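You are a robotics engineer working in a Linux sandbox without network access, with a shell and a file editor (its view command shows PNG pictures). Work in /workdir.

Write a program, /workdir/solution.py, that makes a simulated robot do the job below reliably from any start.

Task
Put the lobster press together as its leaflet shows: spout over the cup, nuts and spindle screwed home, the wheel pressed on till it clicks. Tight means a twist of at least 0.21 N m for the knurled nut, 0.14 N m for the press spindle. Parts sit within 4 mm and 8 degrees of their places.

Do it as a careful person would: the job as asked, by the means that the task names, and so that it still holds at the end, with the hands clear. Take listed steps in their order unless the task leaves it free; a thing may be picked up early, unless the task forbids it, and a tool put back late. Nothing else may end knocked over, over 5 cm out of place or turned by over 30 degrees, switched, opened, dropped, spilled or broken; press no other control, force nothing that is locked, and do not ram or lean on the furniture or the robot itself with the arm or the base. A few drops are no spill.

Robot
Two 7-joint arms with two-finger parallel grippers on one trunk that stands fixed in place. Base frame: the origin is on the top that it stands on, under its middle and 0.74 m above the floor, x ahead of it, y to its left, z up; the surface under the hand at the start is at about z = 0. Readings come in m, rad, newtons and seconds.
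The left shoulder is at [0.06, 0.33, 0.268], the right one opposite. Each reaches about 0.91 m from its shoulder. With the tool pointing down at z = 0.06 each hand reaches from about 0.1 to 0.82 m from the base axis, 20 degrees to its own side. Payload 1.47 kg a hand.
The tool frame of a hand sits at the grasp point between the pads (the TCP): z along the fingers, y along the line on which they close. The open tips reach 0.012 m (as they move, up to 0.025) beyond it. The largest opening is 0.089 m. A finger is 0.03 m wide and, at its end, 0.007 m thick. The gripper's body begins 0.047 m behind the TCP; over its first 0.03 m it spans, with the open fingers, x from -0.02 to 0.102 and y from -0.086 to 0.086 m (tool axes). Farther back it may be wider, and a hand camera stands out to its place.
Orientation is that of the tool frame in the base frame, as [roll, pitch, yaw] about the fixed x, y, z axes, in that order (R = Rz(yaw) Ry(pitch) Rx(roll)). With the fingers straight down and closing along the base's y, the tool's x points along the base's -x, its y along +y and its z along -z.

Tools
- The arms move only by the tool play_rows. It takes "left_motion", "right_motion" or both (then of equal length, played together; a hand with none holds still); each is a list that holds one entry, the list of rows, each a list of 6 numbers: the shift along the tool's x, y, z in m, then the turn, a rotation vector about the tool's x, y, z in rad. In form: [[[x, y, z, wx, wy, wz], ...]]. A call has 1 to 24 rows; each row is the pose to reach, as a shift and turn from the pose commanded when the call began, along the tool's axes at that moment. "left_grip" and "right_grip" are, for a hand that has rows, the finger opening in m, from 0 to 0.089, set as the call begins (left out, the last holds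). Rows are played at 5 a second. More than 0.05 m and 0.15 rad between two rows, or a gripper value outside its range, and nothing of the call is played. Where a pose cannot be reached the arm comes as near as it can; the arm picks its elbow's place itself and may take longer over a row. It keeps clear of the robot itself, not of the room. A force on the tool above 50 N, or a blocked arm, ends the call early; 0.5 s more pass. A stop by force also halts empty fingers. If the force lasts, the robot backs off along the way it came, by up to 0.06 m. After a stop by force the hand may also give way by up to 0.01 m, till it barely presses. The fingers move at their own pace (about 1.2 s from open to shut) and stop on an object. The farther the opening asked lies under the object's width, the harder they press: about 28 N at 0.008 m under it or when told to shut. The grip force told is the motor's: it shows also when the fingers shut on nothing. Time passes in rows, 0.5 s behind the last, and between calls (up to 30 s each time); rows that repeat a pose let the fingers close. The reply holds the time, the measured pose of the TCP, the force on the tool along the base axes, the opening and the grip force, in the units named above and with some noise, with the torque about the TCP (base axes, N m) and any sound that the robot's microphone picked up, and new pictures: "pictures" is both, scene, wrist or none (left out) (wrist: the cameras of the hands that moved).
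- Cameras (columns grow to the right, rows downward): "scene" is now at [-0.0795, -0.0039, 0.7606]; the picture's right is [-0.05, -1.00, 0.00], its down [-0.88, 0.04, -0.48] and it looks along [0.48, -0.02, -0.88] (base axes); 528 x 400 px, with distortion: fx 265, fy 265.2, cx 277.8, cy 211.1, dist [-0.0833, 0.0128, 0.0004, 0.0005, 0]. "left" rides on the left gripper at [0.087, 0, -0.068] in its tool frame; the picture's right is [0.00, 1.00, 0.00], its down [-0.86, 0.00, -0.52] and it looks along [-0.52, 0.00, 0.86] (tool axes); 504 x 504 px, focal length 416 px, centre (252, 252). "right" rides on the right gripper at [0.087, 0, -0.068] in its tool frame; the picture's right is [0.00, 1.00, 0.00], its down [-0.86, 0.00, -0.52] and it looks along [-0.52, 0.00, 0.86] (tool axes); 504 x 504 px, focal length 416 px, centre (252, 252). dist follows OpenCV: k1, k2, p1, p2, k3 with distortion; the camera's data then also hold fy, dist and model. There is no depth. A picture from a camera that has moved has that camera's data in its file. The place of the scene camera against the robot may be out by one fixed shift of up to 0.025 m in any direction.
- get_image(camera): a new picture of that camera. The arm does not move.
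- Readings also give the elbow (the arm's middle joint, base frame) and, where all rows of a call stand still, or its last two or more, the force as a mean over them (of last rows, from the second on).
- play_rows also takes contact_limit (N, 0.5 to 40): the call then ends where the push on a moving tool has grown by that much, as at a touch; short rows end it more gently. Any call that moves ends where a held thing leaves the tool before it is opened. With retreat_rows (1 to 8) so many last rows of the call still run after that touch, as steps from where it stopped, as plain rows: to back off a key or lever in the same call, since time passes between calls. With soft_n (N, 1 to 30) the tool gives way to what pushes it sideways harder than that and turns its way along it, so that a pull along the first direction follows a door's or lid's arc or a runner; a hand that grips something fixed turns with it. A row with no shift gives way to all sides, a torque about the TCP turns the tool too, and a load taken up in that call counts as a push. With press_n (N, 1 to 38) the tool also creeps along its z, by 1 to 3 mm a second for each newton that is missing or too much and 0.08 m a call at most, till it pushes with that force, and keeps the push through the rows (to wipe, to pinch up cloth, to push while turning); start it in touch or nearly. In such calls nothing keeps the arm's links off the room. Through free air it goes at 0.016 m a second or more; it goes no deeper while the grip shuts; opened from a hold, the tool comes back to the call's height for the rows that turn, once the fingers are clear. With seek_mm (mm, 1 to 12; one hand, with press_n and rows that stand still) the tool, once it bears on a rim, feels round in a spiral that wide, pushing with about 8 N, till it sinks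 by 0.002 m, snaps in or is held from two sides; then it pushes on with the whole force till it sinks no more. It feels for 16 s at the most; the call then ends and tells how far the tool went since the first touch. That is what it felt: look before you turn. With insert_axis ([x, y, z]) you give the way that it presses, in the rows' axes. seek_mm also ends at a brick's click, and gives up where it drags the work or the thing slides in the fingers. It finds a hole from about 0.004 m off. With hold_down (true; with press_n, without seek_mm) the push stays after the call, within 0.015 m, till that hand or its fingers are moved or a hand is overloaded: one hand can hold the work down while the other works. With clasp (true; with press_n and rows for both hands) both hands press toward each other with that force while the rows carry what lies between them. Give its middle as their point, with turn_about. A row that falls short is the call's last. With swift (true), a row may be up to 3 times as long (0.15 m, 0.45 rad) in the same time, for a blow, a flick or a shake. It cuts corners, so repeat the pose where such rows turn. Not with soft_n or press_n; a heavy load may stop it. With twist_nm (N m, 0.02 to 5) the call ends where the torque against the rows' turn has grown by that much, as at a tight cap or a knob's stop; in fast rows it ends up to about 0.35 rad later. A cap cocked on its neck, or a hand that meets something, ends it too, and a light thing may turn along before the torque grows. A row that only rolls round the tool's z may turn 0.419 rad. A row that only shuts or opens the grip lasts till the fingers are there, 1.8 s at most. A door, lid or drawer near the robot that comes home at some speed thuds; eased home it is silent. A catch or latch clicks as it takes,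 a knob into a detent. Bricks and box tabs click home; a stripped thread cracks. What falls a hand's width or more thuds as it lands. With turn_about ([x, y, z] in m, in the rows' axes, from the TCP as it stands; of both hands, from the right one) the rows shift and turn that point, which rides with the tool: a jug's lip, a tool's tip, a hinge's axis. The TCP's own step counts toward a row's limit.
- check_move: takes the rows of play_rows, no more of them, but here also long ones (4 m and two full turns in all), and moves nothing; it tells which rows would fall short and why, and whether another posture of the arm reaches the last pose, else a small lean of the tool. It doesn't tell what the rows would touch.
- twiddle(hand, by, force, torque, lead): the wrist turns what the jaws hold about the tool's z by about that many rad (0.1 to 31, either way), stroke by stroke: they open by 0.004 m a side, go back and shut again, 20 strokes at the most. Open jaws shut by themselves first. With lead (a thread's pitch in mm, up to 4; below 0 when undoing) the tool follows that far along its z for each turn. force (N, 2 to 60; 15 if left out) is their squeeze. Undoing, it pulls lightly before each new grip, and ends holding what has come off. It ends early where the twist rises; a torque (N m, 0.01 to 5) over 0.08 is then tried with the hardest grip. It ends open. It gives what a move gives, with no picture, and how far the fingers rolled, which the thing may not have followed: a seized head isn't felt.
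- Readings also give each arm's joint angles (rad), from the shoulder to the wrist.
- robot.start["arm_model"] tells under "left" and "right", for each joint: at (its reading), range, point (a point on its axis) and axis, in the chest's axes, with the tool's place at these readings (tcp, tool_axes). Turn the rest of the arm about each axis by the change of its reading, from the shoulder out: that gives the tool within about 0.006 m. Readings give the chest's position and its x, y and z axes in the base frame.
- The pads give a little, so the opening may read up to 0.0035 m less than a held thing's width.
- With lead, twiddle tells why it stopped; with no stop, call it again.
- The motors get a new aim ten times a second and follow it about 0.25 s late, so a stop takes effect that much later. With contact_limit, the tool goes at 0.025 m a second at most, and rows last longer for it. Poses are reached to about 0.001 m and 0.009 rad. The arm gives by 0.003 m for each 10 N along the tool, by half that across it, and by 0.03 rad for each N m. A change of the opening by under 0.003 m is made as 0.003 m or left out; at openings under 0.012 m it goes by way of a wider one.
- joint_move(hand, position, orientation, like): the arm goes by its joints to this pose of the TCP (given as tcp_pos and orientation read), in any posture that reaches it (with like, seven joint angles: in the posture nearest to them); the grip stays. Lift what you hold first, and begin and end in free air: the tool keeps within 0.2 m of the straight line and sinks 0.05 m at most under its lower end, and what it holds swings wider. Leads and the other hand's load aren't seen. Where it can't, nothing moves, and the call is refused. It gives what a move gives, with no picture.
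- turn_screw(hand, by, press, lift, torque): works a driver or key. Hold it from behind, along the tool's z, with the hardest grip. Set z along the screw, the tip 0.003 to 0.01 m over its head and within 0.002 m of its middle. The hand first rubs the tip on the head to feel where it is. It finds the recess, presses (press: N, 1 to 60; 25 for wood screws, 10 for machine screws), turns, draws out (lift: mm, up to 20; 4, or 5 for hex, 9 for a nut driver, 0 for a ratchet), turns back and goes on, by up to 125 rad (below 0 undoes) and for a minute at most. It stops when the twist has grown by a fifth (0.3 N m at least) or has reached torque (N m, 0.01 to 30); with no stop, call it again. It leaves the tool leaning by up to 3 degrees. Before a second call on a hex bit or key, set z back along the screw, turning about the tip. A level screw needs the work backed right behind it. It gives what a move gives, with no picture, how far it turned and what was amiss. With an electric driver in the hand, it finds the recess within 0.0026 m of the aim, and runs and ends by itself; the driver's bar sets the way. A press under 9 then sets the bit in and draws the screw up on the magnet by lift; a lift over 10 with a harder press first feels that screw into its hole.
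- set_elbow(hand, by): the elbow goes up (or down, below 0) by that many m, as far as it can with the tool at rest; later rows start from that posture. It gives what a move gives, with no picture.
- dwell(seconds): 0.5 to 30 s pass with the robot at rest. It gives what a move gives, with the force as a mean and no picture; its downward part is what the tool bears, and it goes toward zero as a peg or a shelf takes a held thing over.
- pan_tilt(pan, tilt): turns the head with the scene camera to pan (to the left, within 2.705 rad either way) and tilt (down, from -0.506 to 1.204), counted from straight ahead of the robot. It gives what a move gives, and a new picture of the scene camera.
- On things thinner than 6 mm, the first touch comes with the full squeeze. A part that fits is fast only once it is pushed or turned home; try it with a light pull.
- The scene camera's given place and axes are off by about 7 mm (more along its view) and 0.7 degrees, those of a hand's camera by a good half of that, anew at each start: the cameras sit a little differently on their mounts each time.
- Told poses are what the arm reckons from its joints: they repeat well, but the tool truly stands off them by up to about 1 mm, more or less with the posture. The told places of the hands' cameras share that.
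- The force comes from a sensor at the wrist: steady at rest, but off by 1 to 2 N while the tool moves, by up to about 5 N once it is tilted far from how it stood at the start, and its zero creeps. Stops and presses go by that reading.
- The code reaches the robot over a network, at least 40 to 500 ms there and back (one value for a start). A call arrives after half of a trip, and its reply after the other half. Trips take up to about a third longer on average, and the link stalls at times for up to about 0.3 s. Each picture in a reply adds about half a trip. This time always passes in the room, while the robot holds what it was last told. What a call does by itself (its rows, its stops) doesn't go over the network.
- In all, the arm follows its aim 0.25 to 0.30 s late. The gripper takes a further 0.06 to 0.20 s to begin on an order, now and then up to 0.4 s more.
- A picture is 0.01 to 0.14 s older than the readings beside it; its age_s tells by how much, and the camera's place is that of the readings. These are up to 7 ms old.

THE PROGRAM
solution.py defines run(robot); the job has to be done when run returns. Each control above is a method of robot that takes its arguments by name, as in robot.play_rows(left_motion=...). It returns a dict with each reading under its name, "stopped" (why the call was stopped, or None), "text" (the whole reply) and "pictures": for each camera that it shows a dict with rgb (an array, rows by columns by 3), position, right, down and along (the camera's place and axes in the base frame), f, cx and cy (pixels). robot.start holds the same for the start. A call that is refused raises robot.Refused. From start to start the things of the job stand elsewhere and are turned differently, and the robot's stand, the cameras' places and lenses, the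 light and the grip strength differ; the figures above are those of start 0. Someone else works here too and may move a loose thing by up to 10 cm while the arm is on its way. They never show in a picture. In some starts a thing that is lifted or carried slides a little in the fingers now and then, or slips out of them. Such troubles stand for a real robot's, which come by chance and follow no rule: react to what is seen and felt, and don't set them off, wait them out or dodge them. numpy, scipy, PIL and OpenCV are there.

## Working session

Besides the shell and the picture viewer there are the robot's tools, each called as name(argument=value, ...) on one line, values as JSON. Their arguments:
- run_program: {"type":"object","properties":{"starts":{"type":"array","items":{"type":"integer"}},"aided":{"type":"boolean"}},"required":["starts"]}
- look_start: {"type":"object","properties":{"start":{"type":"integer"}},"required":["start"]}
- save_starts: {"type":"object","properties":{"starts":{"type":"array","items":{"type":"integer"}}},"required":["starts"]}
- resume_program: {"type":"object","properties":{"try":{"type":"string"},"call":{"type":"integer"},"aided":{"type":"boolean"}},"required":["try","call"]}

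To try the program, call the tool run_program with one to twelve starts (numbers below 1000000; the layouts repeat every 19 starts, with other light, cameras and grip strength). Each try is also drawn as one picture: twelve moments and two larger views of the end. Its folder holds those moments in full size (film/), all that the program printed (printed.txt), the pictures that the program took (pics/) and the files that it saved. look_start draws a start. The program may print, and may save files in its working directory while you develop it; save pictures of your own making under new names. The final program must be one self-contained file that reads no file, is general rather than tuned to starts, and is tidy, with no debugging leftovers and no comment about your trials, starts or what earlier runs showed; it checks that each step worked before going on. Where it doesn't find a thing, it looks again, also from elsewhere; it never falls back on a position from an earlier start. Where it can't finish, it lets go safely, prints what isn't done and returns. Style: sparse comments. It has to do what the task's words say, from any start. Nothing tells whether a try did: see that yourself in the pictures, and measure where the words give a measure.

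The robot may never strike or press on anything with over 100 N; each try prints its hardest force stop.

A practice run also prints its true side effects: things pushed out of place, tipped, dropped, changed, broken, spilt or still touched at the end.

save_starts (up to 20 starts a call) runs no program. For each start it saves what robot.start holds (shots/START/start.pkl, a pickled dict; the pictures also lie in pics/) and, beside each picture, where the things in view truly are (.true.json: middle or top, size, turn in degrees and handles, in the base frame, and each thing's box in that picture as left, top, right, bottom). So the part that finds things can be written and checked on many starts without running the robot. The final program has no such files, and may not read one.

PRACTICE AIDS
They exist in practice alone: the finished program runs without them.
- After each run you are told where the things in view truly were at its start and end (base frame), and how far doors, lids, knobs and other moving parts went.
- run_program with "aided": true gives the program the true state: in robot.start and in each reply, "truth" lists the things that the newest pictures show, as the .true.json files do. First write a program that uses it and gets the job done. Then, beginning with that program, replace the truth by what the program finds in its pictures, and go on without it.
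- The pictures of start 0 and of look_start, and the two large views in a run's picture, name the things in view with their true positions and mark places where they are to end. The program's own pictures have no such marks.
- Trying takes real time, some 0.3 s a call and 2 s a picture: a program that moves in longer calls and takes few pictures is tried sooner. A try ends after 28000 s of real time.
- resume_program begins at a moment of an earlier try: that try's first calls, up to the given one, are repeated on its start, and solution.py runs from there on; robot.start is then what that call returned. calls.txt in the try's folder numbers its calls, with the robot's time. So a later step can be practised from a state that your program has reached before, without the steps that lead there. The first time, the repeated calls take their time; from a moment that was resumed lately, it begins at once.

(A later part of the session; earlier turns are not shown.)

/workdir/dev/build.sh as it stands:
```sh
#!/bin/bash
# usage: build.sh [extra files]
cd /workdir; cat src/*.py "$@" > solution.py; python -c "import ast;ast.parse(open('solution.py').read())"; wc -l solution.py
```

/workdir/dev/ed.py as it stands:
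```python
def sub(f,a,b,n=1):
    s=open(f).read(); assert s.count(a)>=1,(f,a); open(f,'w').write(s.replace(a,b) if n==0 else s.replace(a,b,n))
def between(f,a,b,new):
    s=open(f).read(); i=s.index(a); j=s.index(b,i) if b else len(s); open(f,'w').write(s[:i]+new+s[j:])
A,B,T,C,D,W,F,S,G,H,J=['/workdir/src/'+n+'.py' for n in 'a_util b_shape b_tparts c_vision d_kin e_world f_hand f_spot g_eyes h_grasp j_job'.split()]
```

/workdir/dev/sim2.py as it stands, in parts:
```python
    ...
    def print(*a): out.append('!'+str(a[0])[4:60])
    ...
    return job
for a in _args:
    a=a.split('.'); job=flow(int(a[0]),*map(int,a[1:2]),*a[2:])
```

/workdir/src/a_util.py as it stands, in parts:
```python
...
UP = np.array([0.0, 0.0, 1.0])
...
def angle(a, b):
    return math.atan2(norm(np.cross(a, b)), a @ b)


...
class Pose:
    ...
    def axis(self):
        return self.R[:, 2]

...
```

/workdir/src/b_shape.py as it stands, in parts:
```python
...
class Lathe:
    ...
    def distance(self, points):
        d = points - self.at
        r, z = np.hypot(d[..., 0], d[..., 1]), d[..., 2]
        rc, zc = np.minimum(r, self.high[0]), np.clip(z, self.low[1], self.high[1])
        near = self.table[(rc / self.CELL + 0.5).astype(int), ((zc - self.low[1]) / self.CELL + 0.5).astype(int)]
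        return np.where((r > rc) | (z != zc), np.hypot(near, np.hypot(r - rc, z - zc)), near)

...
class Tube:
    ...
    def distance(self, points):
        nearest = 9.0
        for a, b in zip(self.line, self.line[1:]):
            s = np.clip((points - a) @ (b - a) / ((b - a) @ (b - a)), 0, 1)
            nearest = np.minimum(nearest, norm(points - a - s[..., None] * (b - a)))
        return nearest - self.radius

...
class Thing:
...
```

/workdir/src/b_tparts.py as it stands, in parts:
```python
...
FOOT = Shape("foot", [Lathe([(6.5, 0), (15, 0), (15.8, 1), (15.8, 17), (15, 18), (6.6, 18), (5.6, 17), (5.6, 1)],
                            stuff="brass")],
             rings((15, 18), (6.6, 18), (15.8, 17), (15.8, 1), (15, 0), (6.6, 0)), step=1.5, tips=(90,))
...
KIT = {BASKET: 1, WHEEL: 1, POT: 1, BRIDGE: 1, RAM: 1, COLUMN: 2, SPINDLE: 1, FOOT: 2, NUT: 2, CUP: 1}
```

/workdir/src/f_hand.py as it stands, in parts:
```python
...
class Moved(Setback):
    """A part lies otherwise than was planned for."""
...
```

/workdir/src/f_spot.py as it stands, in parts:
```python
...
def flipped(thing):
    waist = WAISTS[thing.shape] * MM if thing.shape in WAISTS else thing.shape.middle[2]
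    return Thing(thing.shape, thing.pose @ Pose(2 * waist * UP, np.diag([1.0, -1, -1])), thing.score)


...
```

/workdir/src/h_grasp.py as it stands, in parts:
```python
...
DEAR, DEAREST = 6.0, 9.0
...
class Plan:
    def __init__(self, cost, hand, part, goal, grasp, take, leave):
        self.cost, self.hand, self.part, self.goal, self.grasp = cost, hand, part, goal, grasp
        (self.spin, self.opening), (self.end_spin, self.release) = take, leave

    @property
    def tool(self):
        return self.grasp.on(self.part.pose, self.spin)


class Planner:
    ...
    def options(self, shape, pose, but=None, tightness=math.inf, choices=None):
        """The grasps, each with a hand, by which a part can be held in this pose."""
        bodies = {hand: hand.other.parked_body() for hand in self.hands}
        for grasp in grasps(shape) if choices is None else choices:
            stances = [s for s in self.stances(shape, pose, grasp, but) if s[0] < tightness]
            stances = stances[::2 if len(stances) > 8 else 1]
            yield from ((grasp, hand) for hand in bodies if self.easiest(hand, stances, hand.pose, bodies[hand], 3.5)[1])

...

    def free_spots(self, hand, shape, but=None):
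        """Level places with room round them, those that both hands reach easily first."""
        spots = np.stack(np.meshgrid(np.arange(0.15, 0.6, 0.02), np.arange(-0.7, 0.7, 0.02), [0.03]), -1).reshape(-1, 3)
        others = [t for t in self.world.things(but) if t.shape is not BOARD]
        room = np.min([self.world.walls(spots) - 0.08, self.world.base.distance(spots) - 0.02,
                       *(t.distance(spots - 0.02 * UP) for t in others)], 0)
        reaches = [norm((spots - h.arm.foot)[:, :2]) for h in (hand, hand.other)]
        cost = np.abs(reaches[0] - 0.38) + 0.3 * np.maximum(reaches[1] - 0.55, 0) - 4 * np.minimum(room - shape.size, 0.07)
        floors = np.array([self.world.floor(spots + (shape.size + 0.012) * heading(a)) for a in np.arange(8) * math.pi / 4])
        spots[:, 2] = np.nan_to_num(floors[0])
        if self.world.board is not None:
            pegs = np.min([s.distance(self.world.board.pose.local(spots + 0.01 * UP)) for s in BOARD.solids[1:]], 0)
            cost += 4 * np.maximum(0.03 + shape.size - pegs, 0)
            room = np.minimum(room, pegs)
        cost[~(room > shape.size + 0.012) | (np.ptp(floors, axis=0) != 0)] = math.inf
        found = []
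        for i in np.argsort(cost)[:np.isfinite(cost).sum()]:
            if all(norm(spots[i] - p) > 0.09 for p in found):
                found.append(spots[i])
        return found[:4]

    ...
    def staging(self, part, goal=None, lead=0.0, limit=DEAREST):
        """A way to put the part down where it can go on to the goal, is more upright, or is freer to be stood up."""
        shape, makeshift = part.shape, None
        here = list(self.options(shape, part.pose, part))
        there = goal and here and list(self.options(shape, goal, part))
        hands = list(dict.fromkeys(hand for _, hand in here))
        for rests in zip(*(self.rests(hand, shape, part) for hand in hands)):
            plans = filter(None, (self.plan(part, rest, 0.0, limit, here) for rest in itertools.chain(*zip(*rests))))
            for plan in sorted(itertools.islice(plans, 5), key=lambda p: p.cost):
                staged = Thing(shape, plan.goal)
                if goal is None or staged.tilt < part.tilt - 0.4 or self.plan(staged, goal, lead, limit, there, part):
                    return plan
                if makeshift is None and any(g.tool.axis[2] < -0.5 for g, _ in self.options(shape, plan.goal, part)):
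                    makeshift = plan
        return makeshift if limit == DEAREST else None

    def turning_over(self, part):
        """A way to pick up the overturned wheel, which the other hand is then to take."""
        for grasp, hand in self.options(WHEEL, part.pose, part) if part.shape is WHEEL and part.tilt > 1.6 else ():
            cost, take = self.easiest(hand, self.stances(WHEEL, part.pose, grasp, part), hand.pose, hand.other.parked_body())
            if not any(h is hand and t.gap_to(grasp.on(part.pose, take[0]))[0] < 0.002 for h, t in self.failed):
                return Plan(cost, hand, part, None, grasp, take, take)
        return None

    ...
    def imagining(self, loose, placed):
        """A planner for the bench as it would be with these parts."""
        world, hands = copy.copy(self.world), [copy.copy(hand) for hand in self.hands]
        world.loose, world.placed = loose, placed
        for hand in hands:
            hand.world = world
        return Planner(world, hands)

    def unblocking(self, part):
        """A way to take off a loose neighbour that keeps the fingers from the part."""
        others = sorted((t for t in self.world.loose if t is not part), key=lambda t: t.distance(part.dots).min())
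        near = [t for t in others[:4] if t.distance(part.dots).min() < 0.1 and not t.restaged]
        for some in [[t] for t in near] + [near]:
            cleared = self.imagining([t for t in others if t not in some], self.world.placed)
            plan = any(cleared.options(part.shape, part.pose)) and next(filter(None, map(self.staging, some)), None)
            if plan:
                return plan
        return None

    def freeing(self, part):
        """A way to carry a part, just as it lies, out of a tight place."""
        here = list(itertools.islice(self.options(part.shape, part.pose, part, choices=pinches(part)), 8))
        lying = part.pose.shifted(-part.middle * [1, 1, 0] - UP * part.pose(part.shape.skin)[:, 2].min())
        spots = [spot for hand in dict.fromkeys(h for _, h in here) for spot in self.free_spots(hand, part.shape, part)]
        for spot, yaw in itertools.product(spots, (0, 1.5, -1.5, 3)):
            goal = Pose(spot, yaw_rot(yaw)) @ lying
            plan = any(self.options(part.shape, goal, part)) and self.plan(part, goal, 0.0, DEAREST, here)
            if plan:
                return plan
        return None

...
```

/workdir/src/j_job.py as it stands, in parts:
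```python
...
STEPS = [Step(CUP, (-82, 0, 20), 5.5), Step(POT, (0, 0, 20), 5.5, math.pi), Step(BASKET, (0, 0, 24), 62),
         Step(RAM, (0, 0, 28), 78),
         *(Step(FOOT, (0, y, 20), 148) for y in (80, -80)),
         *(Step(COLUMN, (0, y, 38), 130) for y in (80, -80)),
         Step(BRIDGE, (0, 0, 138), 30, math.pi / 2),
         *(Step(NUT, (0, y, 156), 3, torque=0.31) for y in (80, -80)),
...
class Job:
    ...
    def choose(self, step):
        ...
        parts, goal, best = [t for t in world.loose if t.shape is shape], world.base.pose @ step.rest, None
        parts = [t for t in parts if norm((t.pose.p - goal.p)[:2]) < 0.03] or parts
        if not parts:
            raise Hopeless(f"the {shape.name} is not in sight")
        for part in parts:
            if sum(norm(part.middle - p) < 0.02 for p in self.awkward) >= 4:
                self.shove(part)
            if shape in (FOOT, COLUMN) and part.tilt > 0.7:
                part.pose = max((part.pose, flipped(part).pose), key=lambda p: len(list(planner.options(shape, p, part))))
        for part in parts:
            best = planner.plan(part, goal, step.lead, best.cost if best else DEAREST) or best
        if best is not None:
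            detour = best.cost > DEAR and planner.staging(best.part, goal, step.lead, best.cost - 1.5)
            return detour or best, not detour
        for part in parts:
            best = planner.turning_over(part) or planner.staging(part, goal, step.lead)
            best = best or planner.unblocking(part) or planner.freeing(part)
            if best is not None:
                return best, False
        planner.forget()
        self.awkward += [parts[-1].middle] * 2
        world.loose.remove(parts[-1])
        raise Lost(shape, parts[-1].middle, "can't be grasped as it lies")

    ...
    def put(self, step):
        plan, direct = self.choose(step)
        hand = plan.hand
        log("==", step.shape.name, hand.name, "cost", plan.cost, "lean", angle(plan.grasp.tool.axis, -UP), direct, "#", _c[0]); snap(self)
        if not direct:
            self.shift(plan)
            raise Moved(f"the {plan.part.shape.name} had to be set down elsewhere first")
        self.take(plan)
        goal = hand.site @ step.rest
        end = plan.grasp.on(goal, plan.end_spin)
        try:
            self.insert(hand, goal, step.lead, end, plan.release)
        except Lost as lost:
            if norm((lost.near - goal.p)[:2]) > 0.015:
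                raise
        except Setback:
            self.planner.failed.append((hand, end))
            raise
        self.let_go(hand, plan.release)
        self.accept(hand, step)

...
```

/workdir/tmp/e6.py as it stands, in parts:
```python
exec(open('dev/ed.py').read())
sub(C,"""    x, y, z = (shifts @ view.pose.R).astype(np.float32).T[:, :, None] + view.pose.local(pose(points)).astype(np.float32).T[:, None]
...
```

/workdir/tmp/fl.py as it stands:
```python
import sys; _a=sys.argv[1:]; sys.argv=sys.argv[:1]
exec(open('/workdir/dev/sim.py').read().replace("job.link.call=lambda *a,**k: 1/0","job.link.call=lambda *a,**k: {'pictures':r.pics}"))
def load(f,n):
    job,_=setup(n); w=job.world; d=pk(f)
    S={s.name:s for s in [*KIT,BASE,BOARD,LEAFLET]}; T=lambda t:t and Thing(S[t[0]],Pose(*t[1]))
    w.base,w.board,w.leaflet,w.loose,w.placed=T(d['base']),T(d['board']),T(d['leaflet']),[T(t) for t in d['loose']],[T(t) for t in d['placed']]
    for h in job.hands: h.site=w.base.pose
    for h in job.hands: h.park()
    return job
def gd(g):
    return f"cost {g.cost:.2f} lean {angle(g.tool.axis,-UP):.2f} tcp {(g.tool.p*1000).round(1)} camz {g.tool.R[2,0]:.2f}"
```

```bash
cd /workdir && python - <<'E'
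exec(open('dev/ed.py').read())
between(H,"    def unblocking(self, part):","    def freeing(self, part):",'''    def removal(self, part, dots, helps):
        """A way to take off a loose thing near the dots, if it helps to have it gone."""
        others = sorted((t for t in self.world.loose if t is not part), key=lambda t: t.distance(dots).min())
        near = [t for t in others[:4] if t.distance(dots).min() < 0.1 and not t.restaged]
        for some in [[t] for t in near] + [near] * (len(near) > 1):
            cleared = self.imagining([t for t in others if t not in some], self.world.placed)
            plan = helps(cleared) and next(filter(None, map(self.staging, some)), None)
            if plan:
                return plan
        return None

    def unblocking(self, part):
        """A way to take off a neighbour that keeps the fingers from the part."""
        return self.removal(part, part.dots, lambda cleared: any(cleared.options(part.shape, part.pose)))

    def clearing(self, part, goal, lead):
        """A way to take off a thing that keeps the hand from bringing the part straight to the goal."""
        return self.removal(part, goal(part.shape.dots), lambda cleared: cleared.plan(part, goal, lead, DEAR))

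''')
sub(J,'''            best = planner.turning_over(part) or planner.staging(part, goal, step.lead)
            best = best or planner.unblocking(part) or planner.freeing(part)
''','''            best = planner.turning_over(part) or planner.clearing(part, goal, step.lead)
            best = best or planner.staging(part, goal, step.lead) or planner.unblocking(part) or planner.freeing(part)
''')
sub(J,'''raise Moved(f"the {plan.part.shape.name} had to be set down elsewhere first")''','''raise Moved(f"has to wait till the {plan.part.shape.name} is moved" if plan.part.shape is not step.shape
                        else "had to be set down elsewhere first")''')
E
(python dev/sim2.py 0 1 2 3 4 5 6 7 8 9 > tmp/new_a.txt 2>&1 & python dev/sim2.py 10 11 12 13 14 15 16 17 18 > tmp/new_b.txt 2>&1; wait); cat tmp/new_a.txt tmp/new_b.txt | sed 's/had to be set down elsewhere first/ST/g' | cut -c1-330
```

```text
0 0 ok | whee r0.0 l0.3 !wheel: ST. whee l0.1 2s; | cpu 22
1 0 ok | whee l0.0 !wheel: ST. whee r0.1 2s; | cpu 25
2 0 ok | nut r2.1 foot r1.0 !foot: ST. foot r3.3 l0.6 13s; | cpu 39
3 0 ok | whee l0.0 !wheel: ST. whee r0.2 2s; | cpu 23
4 0 ok |  | cpu 30
5 0 ok | foot r0.5 l0.3 !foot: ST. foot r3.4 l0.6 11s; whee r0.1 !wheel: ST. whee l0.2 2s; | cpu 38
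6 0 ok | foot r2.3 !foot: ST. foot l3.4 l0.6 15s; | cpu 34
7 0 ok | whee l0.2 l0.3 !wheel: ST. whee r0.8 2s; | cpu 15
8 0 ok | colu l0.2 !foot: has to wait till the column is moved. foot l4.1 l0.6 15s; whee l0.0 l0.3 !wheel: ST. whee r0.2 2s; | cpu 41
9 0 ok | foot l5.0 l0.4 | cpu 30
10 0 ok | colu r0.1 !foot: has to wait till the column is moved. foot r3.9 l0.8 20s; whee l0.1 !wheel: ST. whee r0.2 2s; | cpu 43
11 0 ok | whee l0.1 !wheel: ST. whee r0.2 2s; | cpu 30
12 0 ok | colu r0.1 !foot: has to wait till the column is moved. foot r3.3 l0.6 18s; | cpu 49
13 0 ok |  | cpu 32
14 0 ok | whee l0.8 l0.3 !wheel: ST. whee r0.2 2s; | cpu 25
15 0 ok | whee l0.3 !wheel: ST. whee r0.2 2s; | cpu 24
16 0 ok | foot r3.9 l0.3 !foot: ST. foot l3.4 l0.6 16s; | cpu 44
17 0 ok | whee l0.0 !wheel: ST. whee r0.4 2s; | cpu 29
18 0 ok |  | cpu 18
```

```bash
cd /workdir && python - <<'E'
exec(open('dev/ed.py').read())
sub(J,'''            best = planner.turning_over(part) or planner.clearing(part, goal, step.lead)
            best = best or planner.staging(part, goal, step.lead) or planner.unblocking(part) or planner.freeing(part)
''','''            best = planner.turning_over(part) or planner.staging(part, goal, step.lead)
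            if best is None or best.makeshift:
                best = planner.clearing(part, goal, step.lead) or best or planner.unblocking(part) or planner.freeing(part)
''')
sub(H,'''        (self.spin, self.opening), (self.end_spin, self.release) = take, leave
''','''        (self.spin, self.opening), (self.end_spin, self.release), self.makeshift = take, leave, False
''')
sub(H,'''self.plan(staged, goal, lead, limit, there, part):
                    return plan
''','''self.plan(staged, goal, lead, limit, there, part):
                    plan.makeshift = staged.tilt > part.tilt + 0.4
                    return plan
''')
sub(H,'''                    makeshift = plan
''','''                    makeshift, plan.makeshift = plan, True
''')
E
(python dev/sim2.py 2 5 6 8 9 10 12 16 > tmp/new_a.txt 2>&1 & python dev/sim2.py 12.1 12.2 12.3 12.4.foot.90 12.5.foot.90 12.6.column.90 > tmp/new_b.txt 2>&1; wait); cat tmp/new_a.txt tmp/new_b.txt | sed 's/had to be set down elsewhere first/ST/g' | cut -c1-520
```

```text
Still running in the background as job /tmp/bash_jobs.1000/f5579fc9a0df (pid 14583).
```

```bash
cat /tmp/bash_jobs.1000/f5579fc9a0df/stdout /tmp/bash_jobs.1000/f5579fc9a0df/stderr
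```

```text
2 0 ok | nut r2.1 foot r1.0 !foot: ST. foot r3.3 l0.6 12s; | cpu 38
5 0 ok | foot r0.5 l0.3 !foot: ST. foot r3.4 l0.6 11s; whee r0.1 !wheel: ST. whee l0.2 2s; | cpu 39
6 0 ok | foot r2.3 !foot: ST. foot l3.4 l0.6 12s; | cpu 31
8 0 ok | foot l3.1 l0.3 !foot: ST. foot l3.2 l0.6 11s; whee l0.0 l0.3 !wheel: ST. whee r0.2 2s; | cpu 41
9 0 ok | foot l5.0 l0.4 | cpu 35
10 0 ok | foot r0.7 !foot: ST. foot l3.5 l0.6 12s; whee l0.1 !wheel: ST. whee r0.2 2s; | cpu 34
12 0 ok | colu r0.1 !foot: has to wait till the column is moved. foot r3.3 l0.6 46s; | cpu 82
16 0 ok | foot r3.9 l0.3 !foot: ST. foot l3.4 l0.6 11s; | cpu 42
12 1 ok | colu r0.1 !column: DROP90 [ 111. -193.]. foot r3.3 l0.6 42s; colu r5.0 l0.8 !column: is no longer where it was. colu l4.5 l0.0 !column: ST. colu l4.7 l0.8 31s; nut r2.6 l0.6 !nut: is no longer where it was. nut l2.3 l0.6 12s; | cpu 112
12 2 ok | cup l2.6 l0.6 !cup: DROP0 [-266.  121.]. cup l2.6 !cup: DROP0 [-334.  146.]. cup r2.1 <rrt fail> 20s; ram l2.1 l0.6 !ram: is no longer where it was. ram l1.5 4s; colu r0.1 !foot: has to wait till the column is moved. foot r3.3 l0.6 !foot: is no longer where it was. 47s; | cpu 96
12 3 ok | bask l0.4 !basket: DROP89 [160. 322.]. bask l2.9 l0.8 3s; colu r0.1 !column: DROP0 [  26. -173.]. colu r0.3 !foot: has to wait till the column is moved. foot r3.3 l0.6 !foot: is no longer where it was. foot r3.5 l0.6 93s; nut l1.2 !nut: is no longer where it was. nut l0.9 9s; | cpu 138
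12 4 FAIL the foot could not be put in place | ram l2.1 l0.6 !ram: is no longer where it was. ram l1.8 l0.6 7s; foot r3.4 l0.8 !foot: DROP90 [ -25. -242.]. !foot: is no longer where it was. foot r3.7 l0.6 19s; foot r4.3 l0.8 !foot: ST. foot r2.8 l0.2 foot l2.9 l0.6 | cpu 221
12 5 ok | ram l2.1 l0.6 !ram: is no longer where it was. ram r1.0 4s; foot r3.2 l0.8 !foot: DROP90 [ -25. -289.]. foot r3.4 l0.8 14s; foot l3.7 l0.0 !foot: ST. foot l2.7 l0.6 foot l2.9 l0.6 !foot: is no longer where it was. foot l5.9 l0.8 56s; | cpu 97
12 6 ok | cup l2.6 l0.6 !cup: is no longer where it was. 15s; pot l1.1 !pot: is no longer where it was. pot l0.9 2s; colu r0.1 !column: DROP90 [  21. -209.]. foot r3.3 l0.6 41s; colu r5.8 l1.0 5s; | cpu 89
```

```bash
cd /workdir && python - <<'E'
exec(open('dev/ed.py').read())
sub(J,'''            best = planner.turning_over(part) or planner.staging(part, goal, step.lead)
            if best is None or best.makeshift:
                best = planner.clearing(part, goal, step.lead) or best or planner.unblocking(part) or planner.freeing(part)
''','''            best = planner.turning_over(part) or planner.clearing(part, goal, step.lead)
            best = best or planner.staging(part, goal, step.lead) or planner.unblocking(part) or planner.freeing(part)
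''')
sub(H,"(self.end_spin, self.release), self.makeshift = take, leave, False","(self.end_spin, self.release) = take, leave")
sub(H,"                    plan.makeshift = staged.tilt > part.tilt + 0.4\n","")
sub(H,"makeshift, plan.makeshift = plan, True","makeshift = plan")
between(H,"    def clearing(self, part, goal, lead):","    def freeing(self, part):",'''    def clearing(self, part, goal, lead):
        """A way to take off a thing that keeps the hands from the goal, wherever the part may come from."""
        def open_to(planner):
            return any(planner.plan(Thing(part.shape, rest), goal, lead, DEAR, but=part) for rest in rests)

        rests = [rest for hand in self.hands for rest in next(self.rests(hand, part.shape, part))[:4]]
        return None if open_to(self) else self.removal(part, goal(part.shape.dots), open_to)

''')
E
diff -r tmp/src_bak11 src; (timeout 560 python dev/sim2.py 12 8 10 2 16 12.3 > tmp/new_a.txt 2>&1 & timeout 560 python dev/sim2.py 12.4.foot.90 12.5.foot.90 12.7.foot.90 12.6.column.90 > tmp/new_b.txt 2>&1; wait); cat tmp/new_a.txt tmp/new_b.txt | sed 's/had to be set down elsewhere first/ST/g; s/is no longer where it was/MV/g' | cut -c1-520
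```

```text
diff -r tmp/src_bak11/h_grasp.py src/h_grasp.py
243,247c243,247
<     def unblocking(self, part):
<         """A way to take off a loose neighbour that keeps the fingers from the part."""
<         others = sorted((t for t in self.world.loose if t is not part), key=lambda t: t.distance(part.dots).min())
<         near = [t for t in others[:4] if t.distance(part.dots).min() < 0.1 and not t.restaged]
<         for some in [[t] for t in near] + [near]:
---
>     def removal(self, part, dots, helps):
>         """A way to take off a loose thing near the dots, if it helps to have it gone."""
>         others = sorted((t for t in self.world.loose if t is not part), key=lambda t: t.distance(dots).min())
>         near = [t for t in others[:4] if t.distance(dots).min() < 0.1 and not t.restaged]
>         for some in [[t] for t in near] + [near] * (len(near) > 1):
249c249
<             plan = any(cleared.options(part.shape, part.pose)) and next(filter(None, map(self.staging, some)), None)
---
>             plan = helps(cleared) and next(filter(None, map(self.staging, some)), None)
252a253,264
> 
>     def unblocking(self, part):
>         """A way to take off a neighbour that keeps the fingers from the part."""
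>         return self.removal(part, part.dots, lambda cleared: any(cleared.options(part.shape, part.pose)))
> 
>     def clearing(self, part, goal, lead):
>         """A way to take off a thing that keeps the hands from the goal, wherever the part may come from."""
>         def open_to(planner):
>             return any(planner.plan(Thing(part.shape, rest), goal, lead, DEAR, but=part) for rest in rests)
> 
>         rests = [rest for hand in self.hands for rest in next(self.rests(hand, part.shape, part))[:4]]
>         return None if open_to(self) else self.removal(part, goal(part.shape.dots), open_to)
diff -r tmp/src_bak11/j_job.py src/j_job.py
79,80c79,80
<             best = planner.turning_over(part) or planner.staging(part, goal, step.lead)
<             best = best or planner.unblocking(part) or planner.freeing(part)
---
>             best = planner.turning_over(part) or planner.clearing(part, goal, step.lead)
>             best = best or planner.staging(part, goal, step.lead) or planner.unblocking(part) or planner.freeing(part)
288c288,289
<             raise Moved(f"the {plan.part.shape.name} had to be set down elsewhere first")
---
>             raise Moved(f"has to wait till the {plan.part.shape.name} is moved" if plan.part.shape is not step.shape
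>                         else "had to be set down elsewhere first")
12 0 ok | colu r0.1 !foot: has to wait till the column is moved. foot r3.3 l0.6 41s; | cpu 74
8 0 ok | foot l3.1 l0.3 !foot: ST. foot l3.2 l0.6 13s; nut l0.8 <rrt fail> 4s; whee l0.0 l0.3 !wheel: ST. whee r0.2 2s; | cpu 43
10 0 ok | foot r0.7 !foot: ST. foot l3.5 l0.6 14s; whee l0.1 !wheel: ST. whee r0.2 2s; | cpu 34
2 0 ok | nut r2.1 foot r1.0 !foot: ST. foot r3.3 l0.6 14s; | cpu 41
16 0 ok | foot r3.9 l0.3 !foot: ST. foot l3.4 l0.6 12s; | cpu 42
12 3 ok | bask l0.4 !basket: DROP89 [160. 322.]. bask l2.9 l0.8 3s; colu r0.1 !column: DROP0 [  26. -173.]. colu r0.3 !foot: has to wait till the column is moved. foot r3.3 l0.6 !foot: MV. foot r3.5 l0.6 85s; nut l1.2 !nut: MV. nut l0.9 8s; | cpu 125
12 4 FAIL the foot could not be put in place | ram l2.1 l0.6 !ram: MV. ram l1.8 l0.6 7s; foot r3.4 l0.8 !foot: DROP90 [ -25. -242.]. !foot: MV. foot r3.7 l0.6 18s; colu r0.1 !foot: has to wait till the column is moved. foot l4.4 l0.8 !foot: ST. foot l2.9 l0.6 | cpu 279
12 5 ok | ram l2.1 l0.6 !ram: MV. ram r1.0 4s; foot r3.2 l0.8 !foot: DROP90 [ -25. -289.]. foot r3.4 l0.8 14s; colu r0.1 !foot: has to wait till the column is moved. foot l3.8 l0.2 !foot: ST. foot l4.1 l0.8 66s; colu l0.7 !column: MV. colu l0.5 1s; | cpu 107
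12 7 ok | ram l2.1 l0.6 !ram: MV. ram l1.6 4s; foot r3.4 l0.8 !foot: DROP90 [  12. -250.]. !foot: MV. foot r3.4 l0.6 16s; colu r0.1 !foot: has to wait till the column is moved. foot r5.1 l1.0 42s; | cpu 85
```

```bash
cd /workdir && sed -e 's|^for a in _args:|_ch=Job.choose; _k=[0]\ndef _ch2(self,step):\n    if step is STEPS[5]:\n        _k[0]+=1\n        if _k[0]>4: pickle.dump(([(t.shape.name,t.pose.p,t.pose.R) for t in self.world.loose]),open("/workdir/tmp/l124.pkl","wb")); sys.exit()\n    p,d=_ch(self,step)\n    if step is STEPS[5]: _print([(t.shape.name,t.middle.round(3).tolist(),round(t.tilt,1)) for t in self.world.loose if t.shape in (FOOT,COLUMN)],"->",p.part.shape.name,p.hand.name,round(p.cost,1),d,p.goal.p.round(3),round(Thing(FOOT,p.goal).tilt,1),flush=True)\n    return p,d\nJob.choose=_ch2\nfor a in _args:|' dev/sim2.py > tmp/sim2d.py && timeout 500 python tmp/sim2d.py 12.4.foot.90
```

```text
[('column', [0.335, -0.17, 0.058], 0.0), ('column', [0.335, -0.231, 0.058], 0.0), ('foot', [0.261, -0.238, 0.024], 1.6)] -> column right 0.1 False [0.25 0.26 0.  ] 0.0
[('column', [0.335, -0.231, 0.058], 0.0), ('foot', [0.261, -0.238, 0.024], 1.6), ('column', [0.25, 0.26, 0.05], 0.0)] -> foot left 4.4 False [0.43  0.271 0.016] 1.6
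[('column', [0.335, -0.231, 0.058], 0.0), ('column', [0.25, 0.26, 0.05], 0.0), ('foot', [0.43, 0.28, 0.016], 1.6)] -> foot left 2.9 False [0.43  0.271 0.016] 1.6
[('column', [0.335, -0.231, 0.058], 0.0), ('column', [0.25, 0.26, 0.05], 0.0), ('foot', [0.43, 0.28, 0.016], 1.6)] -> foot left 2.9 False [0.43  0.271 0.016] 1.6
```

```bash
cd /workdir && grep -n "def flipped" -A6 src/*.py; cat > tmp/f3.py <<'E'
exec(open('/workdir/tmp/fl.py').read())
job=load('/workdir/runs/034_start69/s168.pkl',12); w=job.world; P=job.planner
S={s.name:s for s in KIT}; w.loose=[Thing(S[n],Pose(p,R)) for n,p,R in pk('/workdir/tmp/l124.pkl')]
part=[t for t in w.loose if t.shape is FOOT][0]; step=STEPS[5]; goal=w.base.pose@step.rest
for pose in (part.pose,flipped(part).pose):
    part.pose=pose; t0=time.process_time()
    o=list(P.options(FOOT,pose,part)); print('axis',pose.axis.round(2),len(o),[(h.name[0],round(angle(g.tool.axis,-UP)*np.sign(g.tool.R[2,0]),1)) for g,h in o])
    p=P.plan(part,goal,step.lead); print('  direct',p and (p.hand.name,round(p.cost,2),gd(p.grasp)))
    p=P.staging(part,goal,step.lead); print('  staging',p and (p.hand.name,round(p.cost,2),gd(p.grasp),p.goal.p.round(3),p.goal.axis.round(2)),time.process_time()-t0)
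E
python tmp/f3.py
```

```text
src/f_spot.py:49:def flipped(thing):
src/f_spot.py-50-    waist = WAISTS[thing.shape] * MM if thing.shape in WAISTS else thing.shape.middle[2]
src/f_spot.py-51-    return Thing(thing.shape, thing.pose @ Pose(2 * waist * UP, np.diag([1.0, -1, -1])), thing.score)
src/f_spot.py-52-
src/f_spot.py-53-
src/f_spot.py-54-def mouth_votes(views, thing, covers):
src/f_spot.py-55-    """For the basket, whose inside is the deeper red: above zero if its mouth shows at the expected end, else below."""
axis [0. 1. 0.] 41 [('l', np.float64(-0.8)), ('l', np.float64(-1.0)), ('l', np.float64(1.0)), ('l', np.float64(-1.6)), ('r', np.float64(-1.6)), ('l', np.float64(1.6)), ('r', np.float64(1.6)), ('l', np.float64(-0.6)), ('l', np.float64(-0.6)), ('l', np.float64(-0.8)), ('l', np.float64(-0.8)), ('l', np.float64(0.8)), ('l', np.float64(-1.6)), ('r', np.float64(-1.6)), ('l', np.float64(1.6)), ('r', np.float64(1.6)), ('l', np.float64(-1.0)), ('l', np.float64(1.0)), ('l', np.float64(-1.6)), ('r', np.float64(-1.6)), ('l', np.float64(1.6)), ('r', np.float64(1.6)), ('l', np.float64(-1.0)), ('l', np.float64(1.0)), ('l', np.float64(-0.6)), ('l', np.float64(-1.6)), ('r', np.float64(-1.6)), ('l', np.float64(1.6)), ('r', np.float64(1.6)), ('l', np.float64(-0.8)), ('l', np.float64(0.8)), ('l', np.float64(-1.6)), ('r', np.float64(-1.6)), ('l', np.float64(1.6)), ('r', np.float64(1.6)), ('l', np.float64(-1.0)), ('l', np.float64(1.0)), ('l', np.float64(-1.6)), ('r', np.float64(-1.6)), ('l', np.float64(1.6)), ('r', np.float64(1.6))]
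  direct ('left', np.float64(3.62), 'cost 2.72 lean 0.60 tcp [-12.    0.   31.5] camz -0.56')
  staging ('left', np.float64(3.2), 'cost 2.72 lean 0.60 tcp [-12.    0.   31.5] camz -0.56', array([0.43, 0.38, 0.  ]), array([0., 0., 1.])) 7.503811382
axis [-0. -1. -0.] 50 [('l', np.float64(-0.8)), ('r', np.float64(-0.8)), ('l', np.float64(-1.0)), ('r', np.float64(-1.0)), ('l', np.float64(1.0)), ('r', np.float64(1.0)), ('l', np.float64(-1.6)), ('r', np.float64(-1.6)), ('l', np.float64(1.6)), ('r', np.float64(1.6)), ('l', np.float64(-0.6)), ('l', np.float64(-0.8)), ('r', np.float64(-0.8)), ('l', np.float64(-1.6)), ('r', np.float64(-1.6)), ('l', np.float64(1.6)), ('r', np.float64(1.6)), ('l', np.float64(-1.0)), ('r', np.float64(-1.0)), ('l', np.float64(1.0)), ('r', np.float64(1.0)), ('l', np.float64(-1.6)), ('r', np.float64(-1.6)), ('l', np.float64(1.6)), ('r', np.float64(1.6)), ('l', np.float64(-1.0)), ('r', np.float64(-1.0)), ('l', np.float64(1.0)), ('r', np.float64(1.0)), ('l', np.float64(-0.6)), ('l', np.float64(-1.6)), ('r', np.float64(-1.6)), ('l', np.float64(1.6)), ('r', np.float64(1.6)), ('l', np.float64(-0.8)), ('r', np.float64(-0.8)), ('l', np.float64(0.8)), ('r', np.float64(0.8)), ('l', np.float64(-1.6)), ('r', np.float64(-1.6)), ('l', np.float64(1.6)), ('r', np.float64(1.6)), ('l', np.float64(-1.0)), ('r', np.float64(-1.0)), ('l', np.float64(1.0)), ('r', np.float64(1.0)), ('l', np.float64(-1.6)), ('r', np.float64(-1.6)), ('l', np.float64(1.6)), ('r', np.float64(1.6))]
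  direct None
  staging ('left', np.float64(3.03), 'cost 2.50 lean 1.00 tcp [-15.7   0.   20.1] camz -0.84', array([0.43 , 0.271, 0.016]), array([0., 1., 0.])) 9.470181473999999
```

```bash
cd /workdir && python - <<'E'
exec(open('dev/ed.py').read())
sub(J,'''                part.pose = max((part.pose, flipped(part).pose), key=lambda p: len(list(planner.options(shape, p, part))))
''','''                part.pose = planner.handier_end(part, goal, step.lead)
''')
sub(H,'''    def free_spots(self, hand, shape, but=None):''','''    def handier_end(self, part, goal, lead):
        """For a part that is alike at both ends, the one of its two poses from which it is best taken to the goal."""
        def rank(pose):
            plan = self.plan(Thing(part.shape, pose), goal, lead, but=part)
            return plan.cost if plan else DEAREST, -len(list(self.options(part.shape, pose, part)))

        return min((part.pose, flipped(part).pose), key=rank)

    def free_spots(self, hand, shape, but=None):''')
E
cat > tmp/rs.sh <<'E'
#!/bin/bash
cd /workdir; printf '%s\n' "$@" | xargs -P2 -I{} sh -c 'echo "{} $(timeout 900 python dev/sim2.py {} 2>&1 | tail -1)"' | sed 's/had to be set down elsewhere first/ST/g; s/is no longer where it was/MV/g; s/has to wait till the/WAIT/g'
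E
chmod +x tmp/rs.sh; tmp/rs.sh 12.4.foot.90 12.5.foot.90 12.8.foot.90 12.9.column.90 $(for i in 0 1 2 3 4 5 6 7 8 9 10 11 13 14 15 16 17 18; do echo $i.11.foot.90 $i.12.column.90; done) > tmp/rs1.txt; awk '{print $1,$4,$NF}' tmp/rs1.txt | tr '\n' ';'; grep -v " ok " tmp/rs1.txt | cut -c1-500
```

```text
Still running in the background as job /tmp/bash_jobs.1000/eba5a6a6f644 (pid 14884).
```

```bash
cat /tmp/bash_jobs.1000/eba5a6a6f644/stdout /tmp/bash_jobs.1000/eba5a6a6f644/stderr
```

```text
12.4.foot.90 ok 112;12.5.foot.90 ok 127;12.9.column.90 ok 90;12.8.foot.90 ok 115;0.11.foot.90 ok 56;0.12.column.90 ok 60;1.11.foot.90 ok 39;1.12.column.90 ok 50;2.11.foot.90 ok 68;2.12.column.90 ok 64;3.11.foot.90 ok 66;3.12.column.90 ok 45;4.12.column.90 ok 44;5.11.foot.90 ok 79;4.11.foot.90 ok 156;5.12.column.90 ok 60;6.11.foot.90 ok 58;7.11.foot.90 ok 46;6.12.column.90 ok 88;7.12.column.90 ok 29;8.12.column.90 ok 58;8.11.foot.90 ok 118;9.11.foot.90 ok 69;9.12.column.90 ok 94;10.11.foot.90 ok 108;10.12.column.90 ok 46;11.12.column.90 ok 37;11.11.foot.90 ok 51;13.12.column.90 ok 36;14.11.foot.90 ok 48;13.11.foot.90 ok 120;14.12.column.90 ok 39;15.11.foot.90 ok 59;15.12.column.90 ok 49;16.11.foot.90 ok 43;16.12.column.90 ok 46;17.11.foot.90 ok 48;17.12.column.90 ok 54;18.12.column.90 ok 27;18.11.foot.90 ok 41;
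```

```bash
cd /workdir && grep -E "^(4|8|10|13).11.foot|^12.[458].foot" tmp/rs1.txt | cut -c1-560; grep -c WAIT tmp/rs1.txt
```

```text
12.4.foot.90 12 4 ok | ram l2.1 l0.6 !ram: MV. ram l1.8 l0.6 6s; foot r3.4 l0.8 !foot: DROP90 [ -25. -242.]. !foot: MV. foot r3.7 l0.6 27s; colu r0.1 !foot: WAIT column is moved. foot r5.0 l1.0 56s; | cpu 112
12.5.foot.90 12 5 ok | ram l2.1 l0.6 !ram: MV. ram r1.0 4s; foot r3.2 l0.8 !foot: DROP90 [ -25. -289.]. foot r3.4 l0.8 17s; colu r0.1 !foot: WAIT column is moved. foot l3.8 l0.2 !foot: ST. foot l4.0 l0.8 82s; colu l0.7 !column: MV. colu l0.5 1s; | cpu 127
12.8.foot.90 12 8 ok | foot r3.4 l0.8 !foot: DROP90 [  19. -295.]. 15s; colu r0.1 !column: MV. foot r4.4 l0.8 !foot: ST. foot r5.3 l0.8 72s; | cpu 115
4.11.foot.90 4 11 ok | bask l0.4 !basket: MV. bask l0.6 0s; foot r3.4 l0.8 !foot: DROP90 [-233.  -86.]. foot r3.5 l0.6 17s; foot l3.2 l0.2 !foot: ST. foot l3.3 l0.3 foot l2.7 l0.6 foot l2.5 l0.6 !foot: MV. foot l8.3 l0.8 115s; | cpu 156
8.11.foot.90 8 11 ok | foot l3.2 l0.6 !foot: MV. !foot: DROP90 [-302. -222.]. foot l3.0 l0.3 !foot: ST. foot l3.3 l0.6 40s; foot r7.0 l0.3 <rrt fail> !foot: ST. foot r5.9 l0.6 foot r3.3 l0.8 54s; colu r0.3 !column: MV. colu r0.2 1s; whee l0.0 l0.3 !wheel: ST. whee r0.2 2s; | cpu 118
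10.11.foot.90 10 11 ok | foot r3.9 l0.6 !foot: MV. foot r3.8 l0.6 !foot: DROP90 [-152.  113.]. foot r0.7 !foot: MV. foot r3.9 l0.6 !foot: ST. foot l3.2 l0.6 foot l3.5 l1.0 81s; foot r0.8 !foot: ST. foot l3.6 l0.6 12s; whee l0.1 !wheel: ST. whee r0.2 1s; | cpu 108
13.11.foot.90 13 11 ok | bask l2.3 !basket: MV. bask l1.2 3s; foot r3.2 l0.6 !foot: DROP90 [-218.  -49.]. foot r3.8 l0.6 12s; foot r2.6 l0.6 !foot: ST. foot r2.5 l0.6 !foot: MV. foot r1.5 l0.8 !foot: ST. foot l6.8 l0.8 <rrt fail> 86s; brid l1.0 <rrt fail> 5s; | cpu 120
4
```

```bash
cd /workdir && dev/build.sh dev/hooks.py
```

```text
2583 solution.py
```

run_program(starts=[126,69], aided=true)

```text
start 126: the program ran to its end; ended at 1478 s after 530 calls; force stops 0; side effects: none; picture: runs/039_start126/film.png
truly, at the start (base frame, m): juice pot middle [0.281, 0.189, 0.033], turned 90.0 degrees; strainer basket middle [0.403, 0.323, 0.041], turned -60.0 degrees; press ram middle [0.201, 0.344, 0.049], turned -96.0 degrees; sauce cup middle [0.06, 0.182, 0.016], turned -81.0 degrees; column foot middle [0.269, -0.309, 0.017], turned 3.0 degrees; fluted column middle [0.335, -0.17, 0.058], turned -90.0 degrees; fluted column middle [0.335, -0.23, 0.058], turned -90.0 degrees; press bridge middle [0.169, -0.25, 0.017], turned -90.0 degrees; knurled nut middle [0.226, -0.22, 0.021], turned -138.0 degrees; knurled nut middle [0.058, -0.215, 0.013], turned 136.0 degrees; press spindle middle [0.392, -0.005, 0.029], turned 153.0 degrees; hand wheel middle [0.375, -0.332, 0.02], turned 71.0 degrees; lobster press leaflet middle [0.529, -0.028, 0.133], turned -89.0 degrees; parts board middle [0.255, -0.25, 0.019], turned -90.0 degrees
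truly, at the end (base frame, m): juice pot middle [0.272, 0.004, 0.053], turned -91.0 degrees; strainer basket middle [0.287, 0.004, 0.065], turned -61.0 degrees; press ram middle [0.286, 0.004, 0.077], turned -96.0 degrees; sauce cup middle [0.204, 0.003, 0.036], turned -148.0 degrees; column foot middle [0.286, 0.084, 0.029], turned 153.0 degrees; fluted column middle [0.286, -0.076, 0.088], turned -87.0 degrees; column foot middle [0.287, -0.076, 0.029], turned 44.0 degrees; fluted column middle [0.286, 0.083, 0.088], turned -91.0 degrees; press bridge middle [0.285, 0.004, 0.147], turned -90.0 degrees; knurled nut middle [0.286, -0.076, 0.168], turned 51.0 degrees; knurled nut middle [0.286, 0.084, 0.168], turned 115.0 degrees; press spindle middle [0.285, 0.004, 0.157], turned 115.0 degrees; hand wheel middle [0.285, 0.004, 0.185], turned 90.0 degrees
The cup: is no longer where it was. # 42
The foot: has to wait till the column is moved. # 193
The nut: slipped out of the fingers. # 308
The nut: had to be set down elsewhere first. # 378
The nut: had to be set down elsewhere first. # 400
The press is put together. # 530

start 69: the program ran to its end; ended at 1284 s after 450 calls; force stops 0; side effects: none; picture: runs/039_start69/film.png
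truly, at the start (base frame, m): juice pot middle [0.281, 0.189, 0.033], turned 90.0 degrees; strainer basket middle [0.403, 0.323, 0.041], turned -60.0 degrees; press ram middle [0.201, 0.344, 0.049], turned -96.0 degrees; sauce cup middle [0.06, 0.182, 0.016], turned -81.0 degrees; column foot middle [0.269, -0.309, 0.017], turned 3.0 degrees; fluted column middle [0.335, -0.17, 0.058], turned -90.0 degrees; column foot middle [0.25, -0.45, 0.009], turned 104.0 degrees; fluted column middle [0.335, -0.23, 0.058], turned -90.0 degrees; press bridge middle [0.169, -0.25, 0.017], turned -90.0 degrees; knurled nut middle [0.226, -0.22, 0.021], turned -138.0 degrees; knurled nut middle [0.058, -0.215, 0.013], turned 136.0 degrees; press spindle middle [0.392, -0.005, 0.029], turned 153.0 degrees; hand wheel middle [0.375, -0.332, 0.02], turned 71.0 degrees; lobster press leaflet middle [0.529, -0.028, 0.133], turned -89.0 degrees; parts board middle [0.255, -0.25, 0.019], turned -90.0 degrees
truly, at the end (base frame, m): juice pot middle [0.272, 0.005, 0.053], turned -90.0 degrees; strainer basket middle [0.287, 0.004, 0.065], turned -80.0 degrees; press ram middle [0.287, 0.005, 0.077], turned -106.0 degrees; sauce cup middle [0.205, 0.004, 0.036], turned -21.0 degrees; column foot middle [0.286, 0.084, 0.029], turned 113.0 degrees; fluted column middle [0.286, -0.076, 0.088], turned -92.0 degrees; column foot middle [0.287, -0.076, 0.029], turned 43.0 degrees; fluted column middle [0.286, 0.084, 0.088], turned -95.0 degrees; press bridge middle [0.287, 0.005, 0.147], turned -90.0 degrees; knurled nut middle [0.286, 0.084, 0.168], turned -151.0 degrees; knurled nut middle [0.286, -0.076, 0.168], turned 98.0 degrees; press spindle middle [0.287, 0.005, 0.157], turned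 116.0 degrees; hand wheel middle [0.287, 0.005, 0.185], turned 89.0 degrees
The foot: has to wait till the column is moved. # 185
The press is put together. # 450
```

```bash
cd /workdir && awk '/== bridge/{f=1} f' runs/039_start126/log.txt | grep -v "twiddle\|entered\|slid \|TRUE" | head -24 | cut -c1-260
```

```text
== bridge right cost 3.882 lean 0.6 True # 269
  swing 270 None [0.052, -0.0121, -0.0351, -0.0015, -0.0102, 0.0085, 0.0324]
   confirm [-0.5543, 0.3964, 0.6852] 0.887 [0.8867] 0.0 0.604 50
   confirm [-0.0147, -0.489, -0.4786] 0.867 [0.8549, 0.868] 0.0 0.715 51
    gripped # 278 t 546.7 [0.3, 0.2, -0.5] [-4.0, -1.0, 4.0] F [-1.0, -1.3, -0.5] gap 29.9 []
  swing 281 None [-0.1133, -0.0077, 0.1344, -0.0023, -0.0205, 0.0083, 0.0161]
  swing 282 None [-0.05, -0.0097, 0.0639, 0.0036, -0.0135, -0.002, 0.0141]
   inhand [-0.213, -0.0131, 0.9407] [-1.0, -2.9, -1.5] 0.659 25.439 52
   inhand [-0.1613, 0.0987, 0.8744] [2.0, -4.0, -5.8] 0.675 27.518 52
  call 289 play_rows t 571.2 stopped in row 4 (right hand): it sank and bears again, or is held from two sides; the commanded pose is now the measured one None
    freed # 289 t 571.2 [-0.6, 0.0, 0.4] [-0.0, -0.0, -3.0] F [-0.5, 0.1, -2.6] gap 29.9 ['the right tool went since the first touch: [-0.0017, -0.0007, -0.018]', 'stopped in row 4 (right hand): it sank and bears again, or is held from two sides; the commanded
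   inspect [-0.8, 1.5, 1.4] 0.003 0.895 0.654 53
== nut left cost 1.399 lean 0.0 True # 293
  swing 295 None [-0.0694, 0.0033, 0.075, -0.0041, -0.0105, 0.0035, 0.0079]
   confirm [0.0248, -0.1126, -0.1473] 0.661 [0.6605] 0.0 1.0 54
   confirm [-0.034, -0.0731, -0.7861] 0.665 [0.6185, 0.695] 0.0 1.0 55
    gripped # 305 t 599.3 [0.1, 0.2, 0.1] [2.0, -2.0, -1.0] F [0.7, 0.1, 0.4] gap 28.9 []
  call 308 joint_move t 605.0 stopped (left hand): the held thing left the tool; the commanded pose is now the measured one thud
!! The nut: slipped out of the fingers. # 308
  swing 309 None [0.0829, -0.0012, -0.087, 0.0012, 0.005, -0.0016, -0.0043]
  search views 56 57 cpu 3.223 t 614.3 [('nut', [339.0, -120.0, 13.5], 2.456, 0.769)] missing []
== nut right cost 2.502 lean 0.6 True # 315
  swing 317 None [0.0559, -0.0013, -0.062, -0.0014, 0.0081, 0.0022, -0.002]
   confirm [-0.2839, -0.1352, -0.0432] 0.755 [0.7553] 0.0 1.0 58
```

```bash
cd /workdir && python dev/final.py && cp solution.py tmp/final_v2.py && cp -r src tmp/src_bak12 && wc -l solution.py && grep -nE "\blog\(|\bnote\(|\bsnap\(|open\(|truth|pickle|_c\[" solution.py; awk 'length>130' solution.py | wc -l; grep -n "^import\|^from" solution.py; grep -nE "^\s*#" solution.py | cut -c1-140 | grep -v -- "-----"; diff tmp/final_v1.py solution.py | grep -c '^[<>]'
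```

```text
2485 lines; longest 126 ; over 130: [] ; comments 15 docstrings 116
2484 solution.py
505:        self.yellow, self.red = np.log((green + 8) / (blue + 8)), np.log((red + 8) / (green + 8))
609:    return np.clip(math.log((face + 8) / (bore + 8)), 0, 0.9) - 0.35
0
2:import copy
3:import itertools
4:import math
5:from contextlib import contextmanager, suppress
6:from functools import cache, cached_property
8:import cv2
9:import numpy as np
10:from scipy.spatial.distance import cdist
11:from scipy.spatial.transform import Rotation
685:# Link, place at zero joint angles (from the foot of the right arm) and radius, in mm.
787:# The room as seen from the press, which is fixed to the bench: side wall, back wall, end of the bench.
1248:# Flipped about this height (mm), a part looks much the same.
1739:# Cost, point between the pads, width there and how far the tips reach past that point (mm).
1756:# Costs: above the first a plan is awkward, above the second out of the question.
41
```

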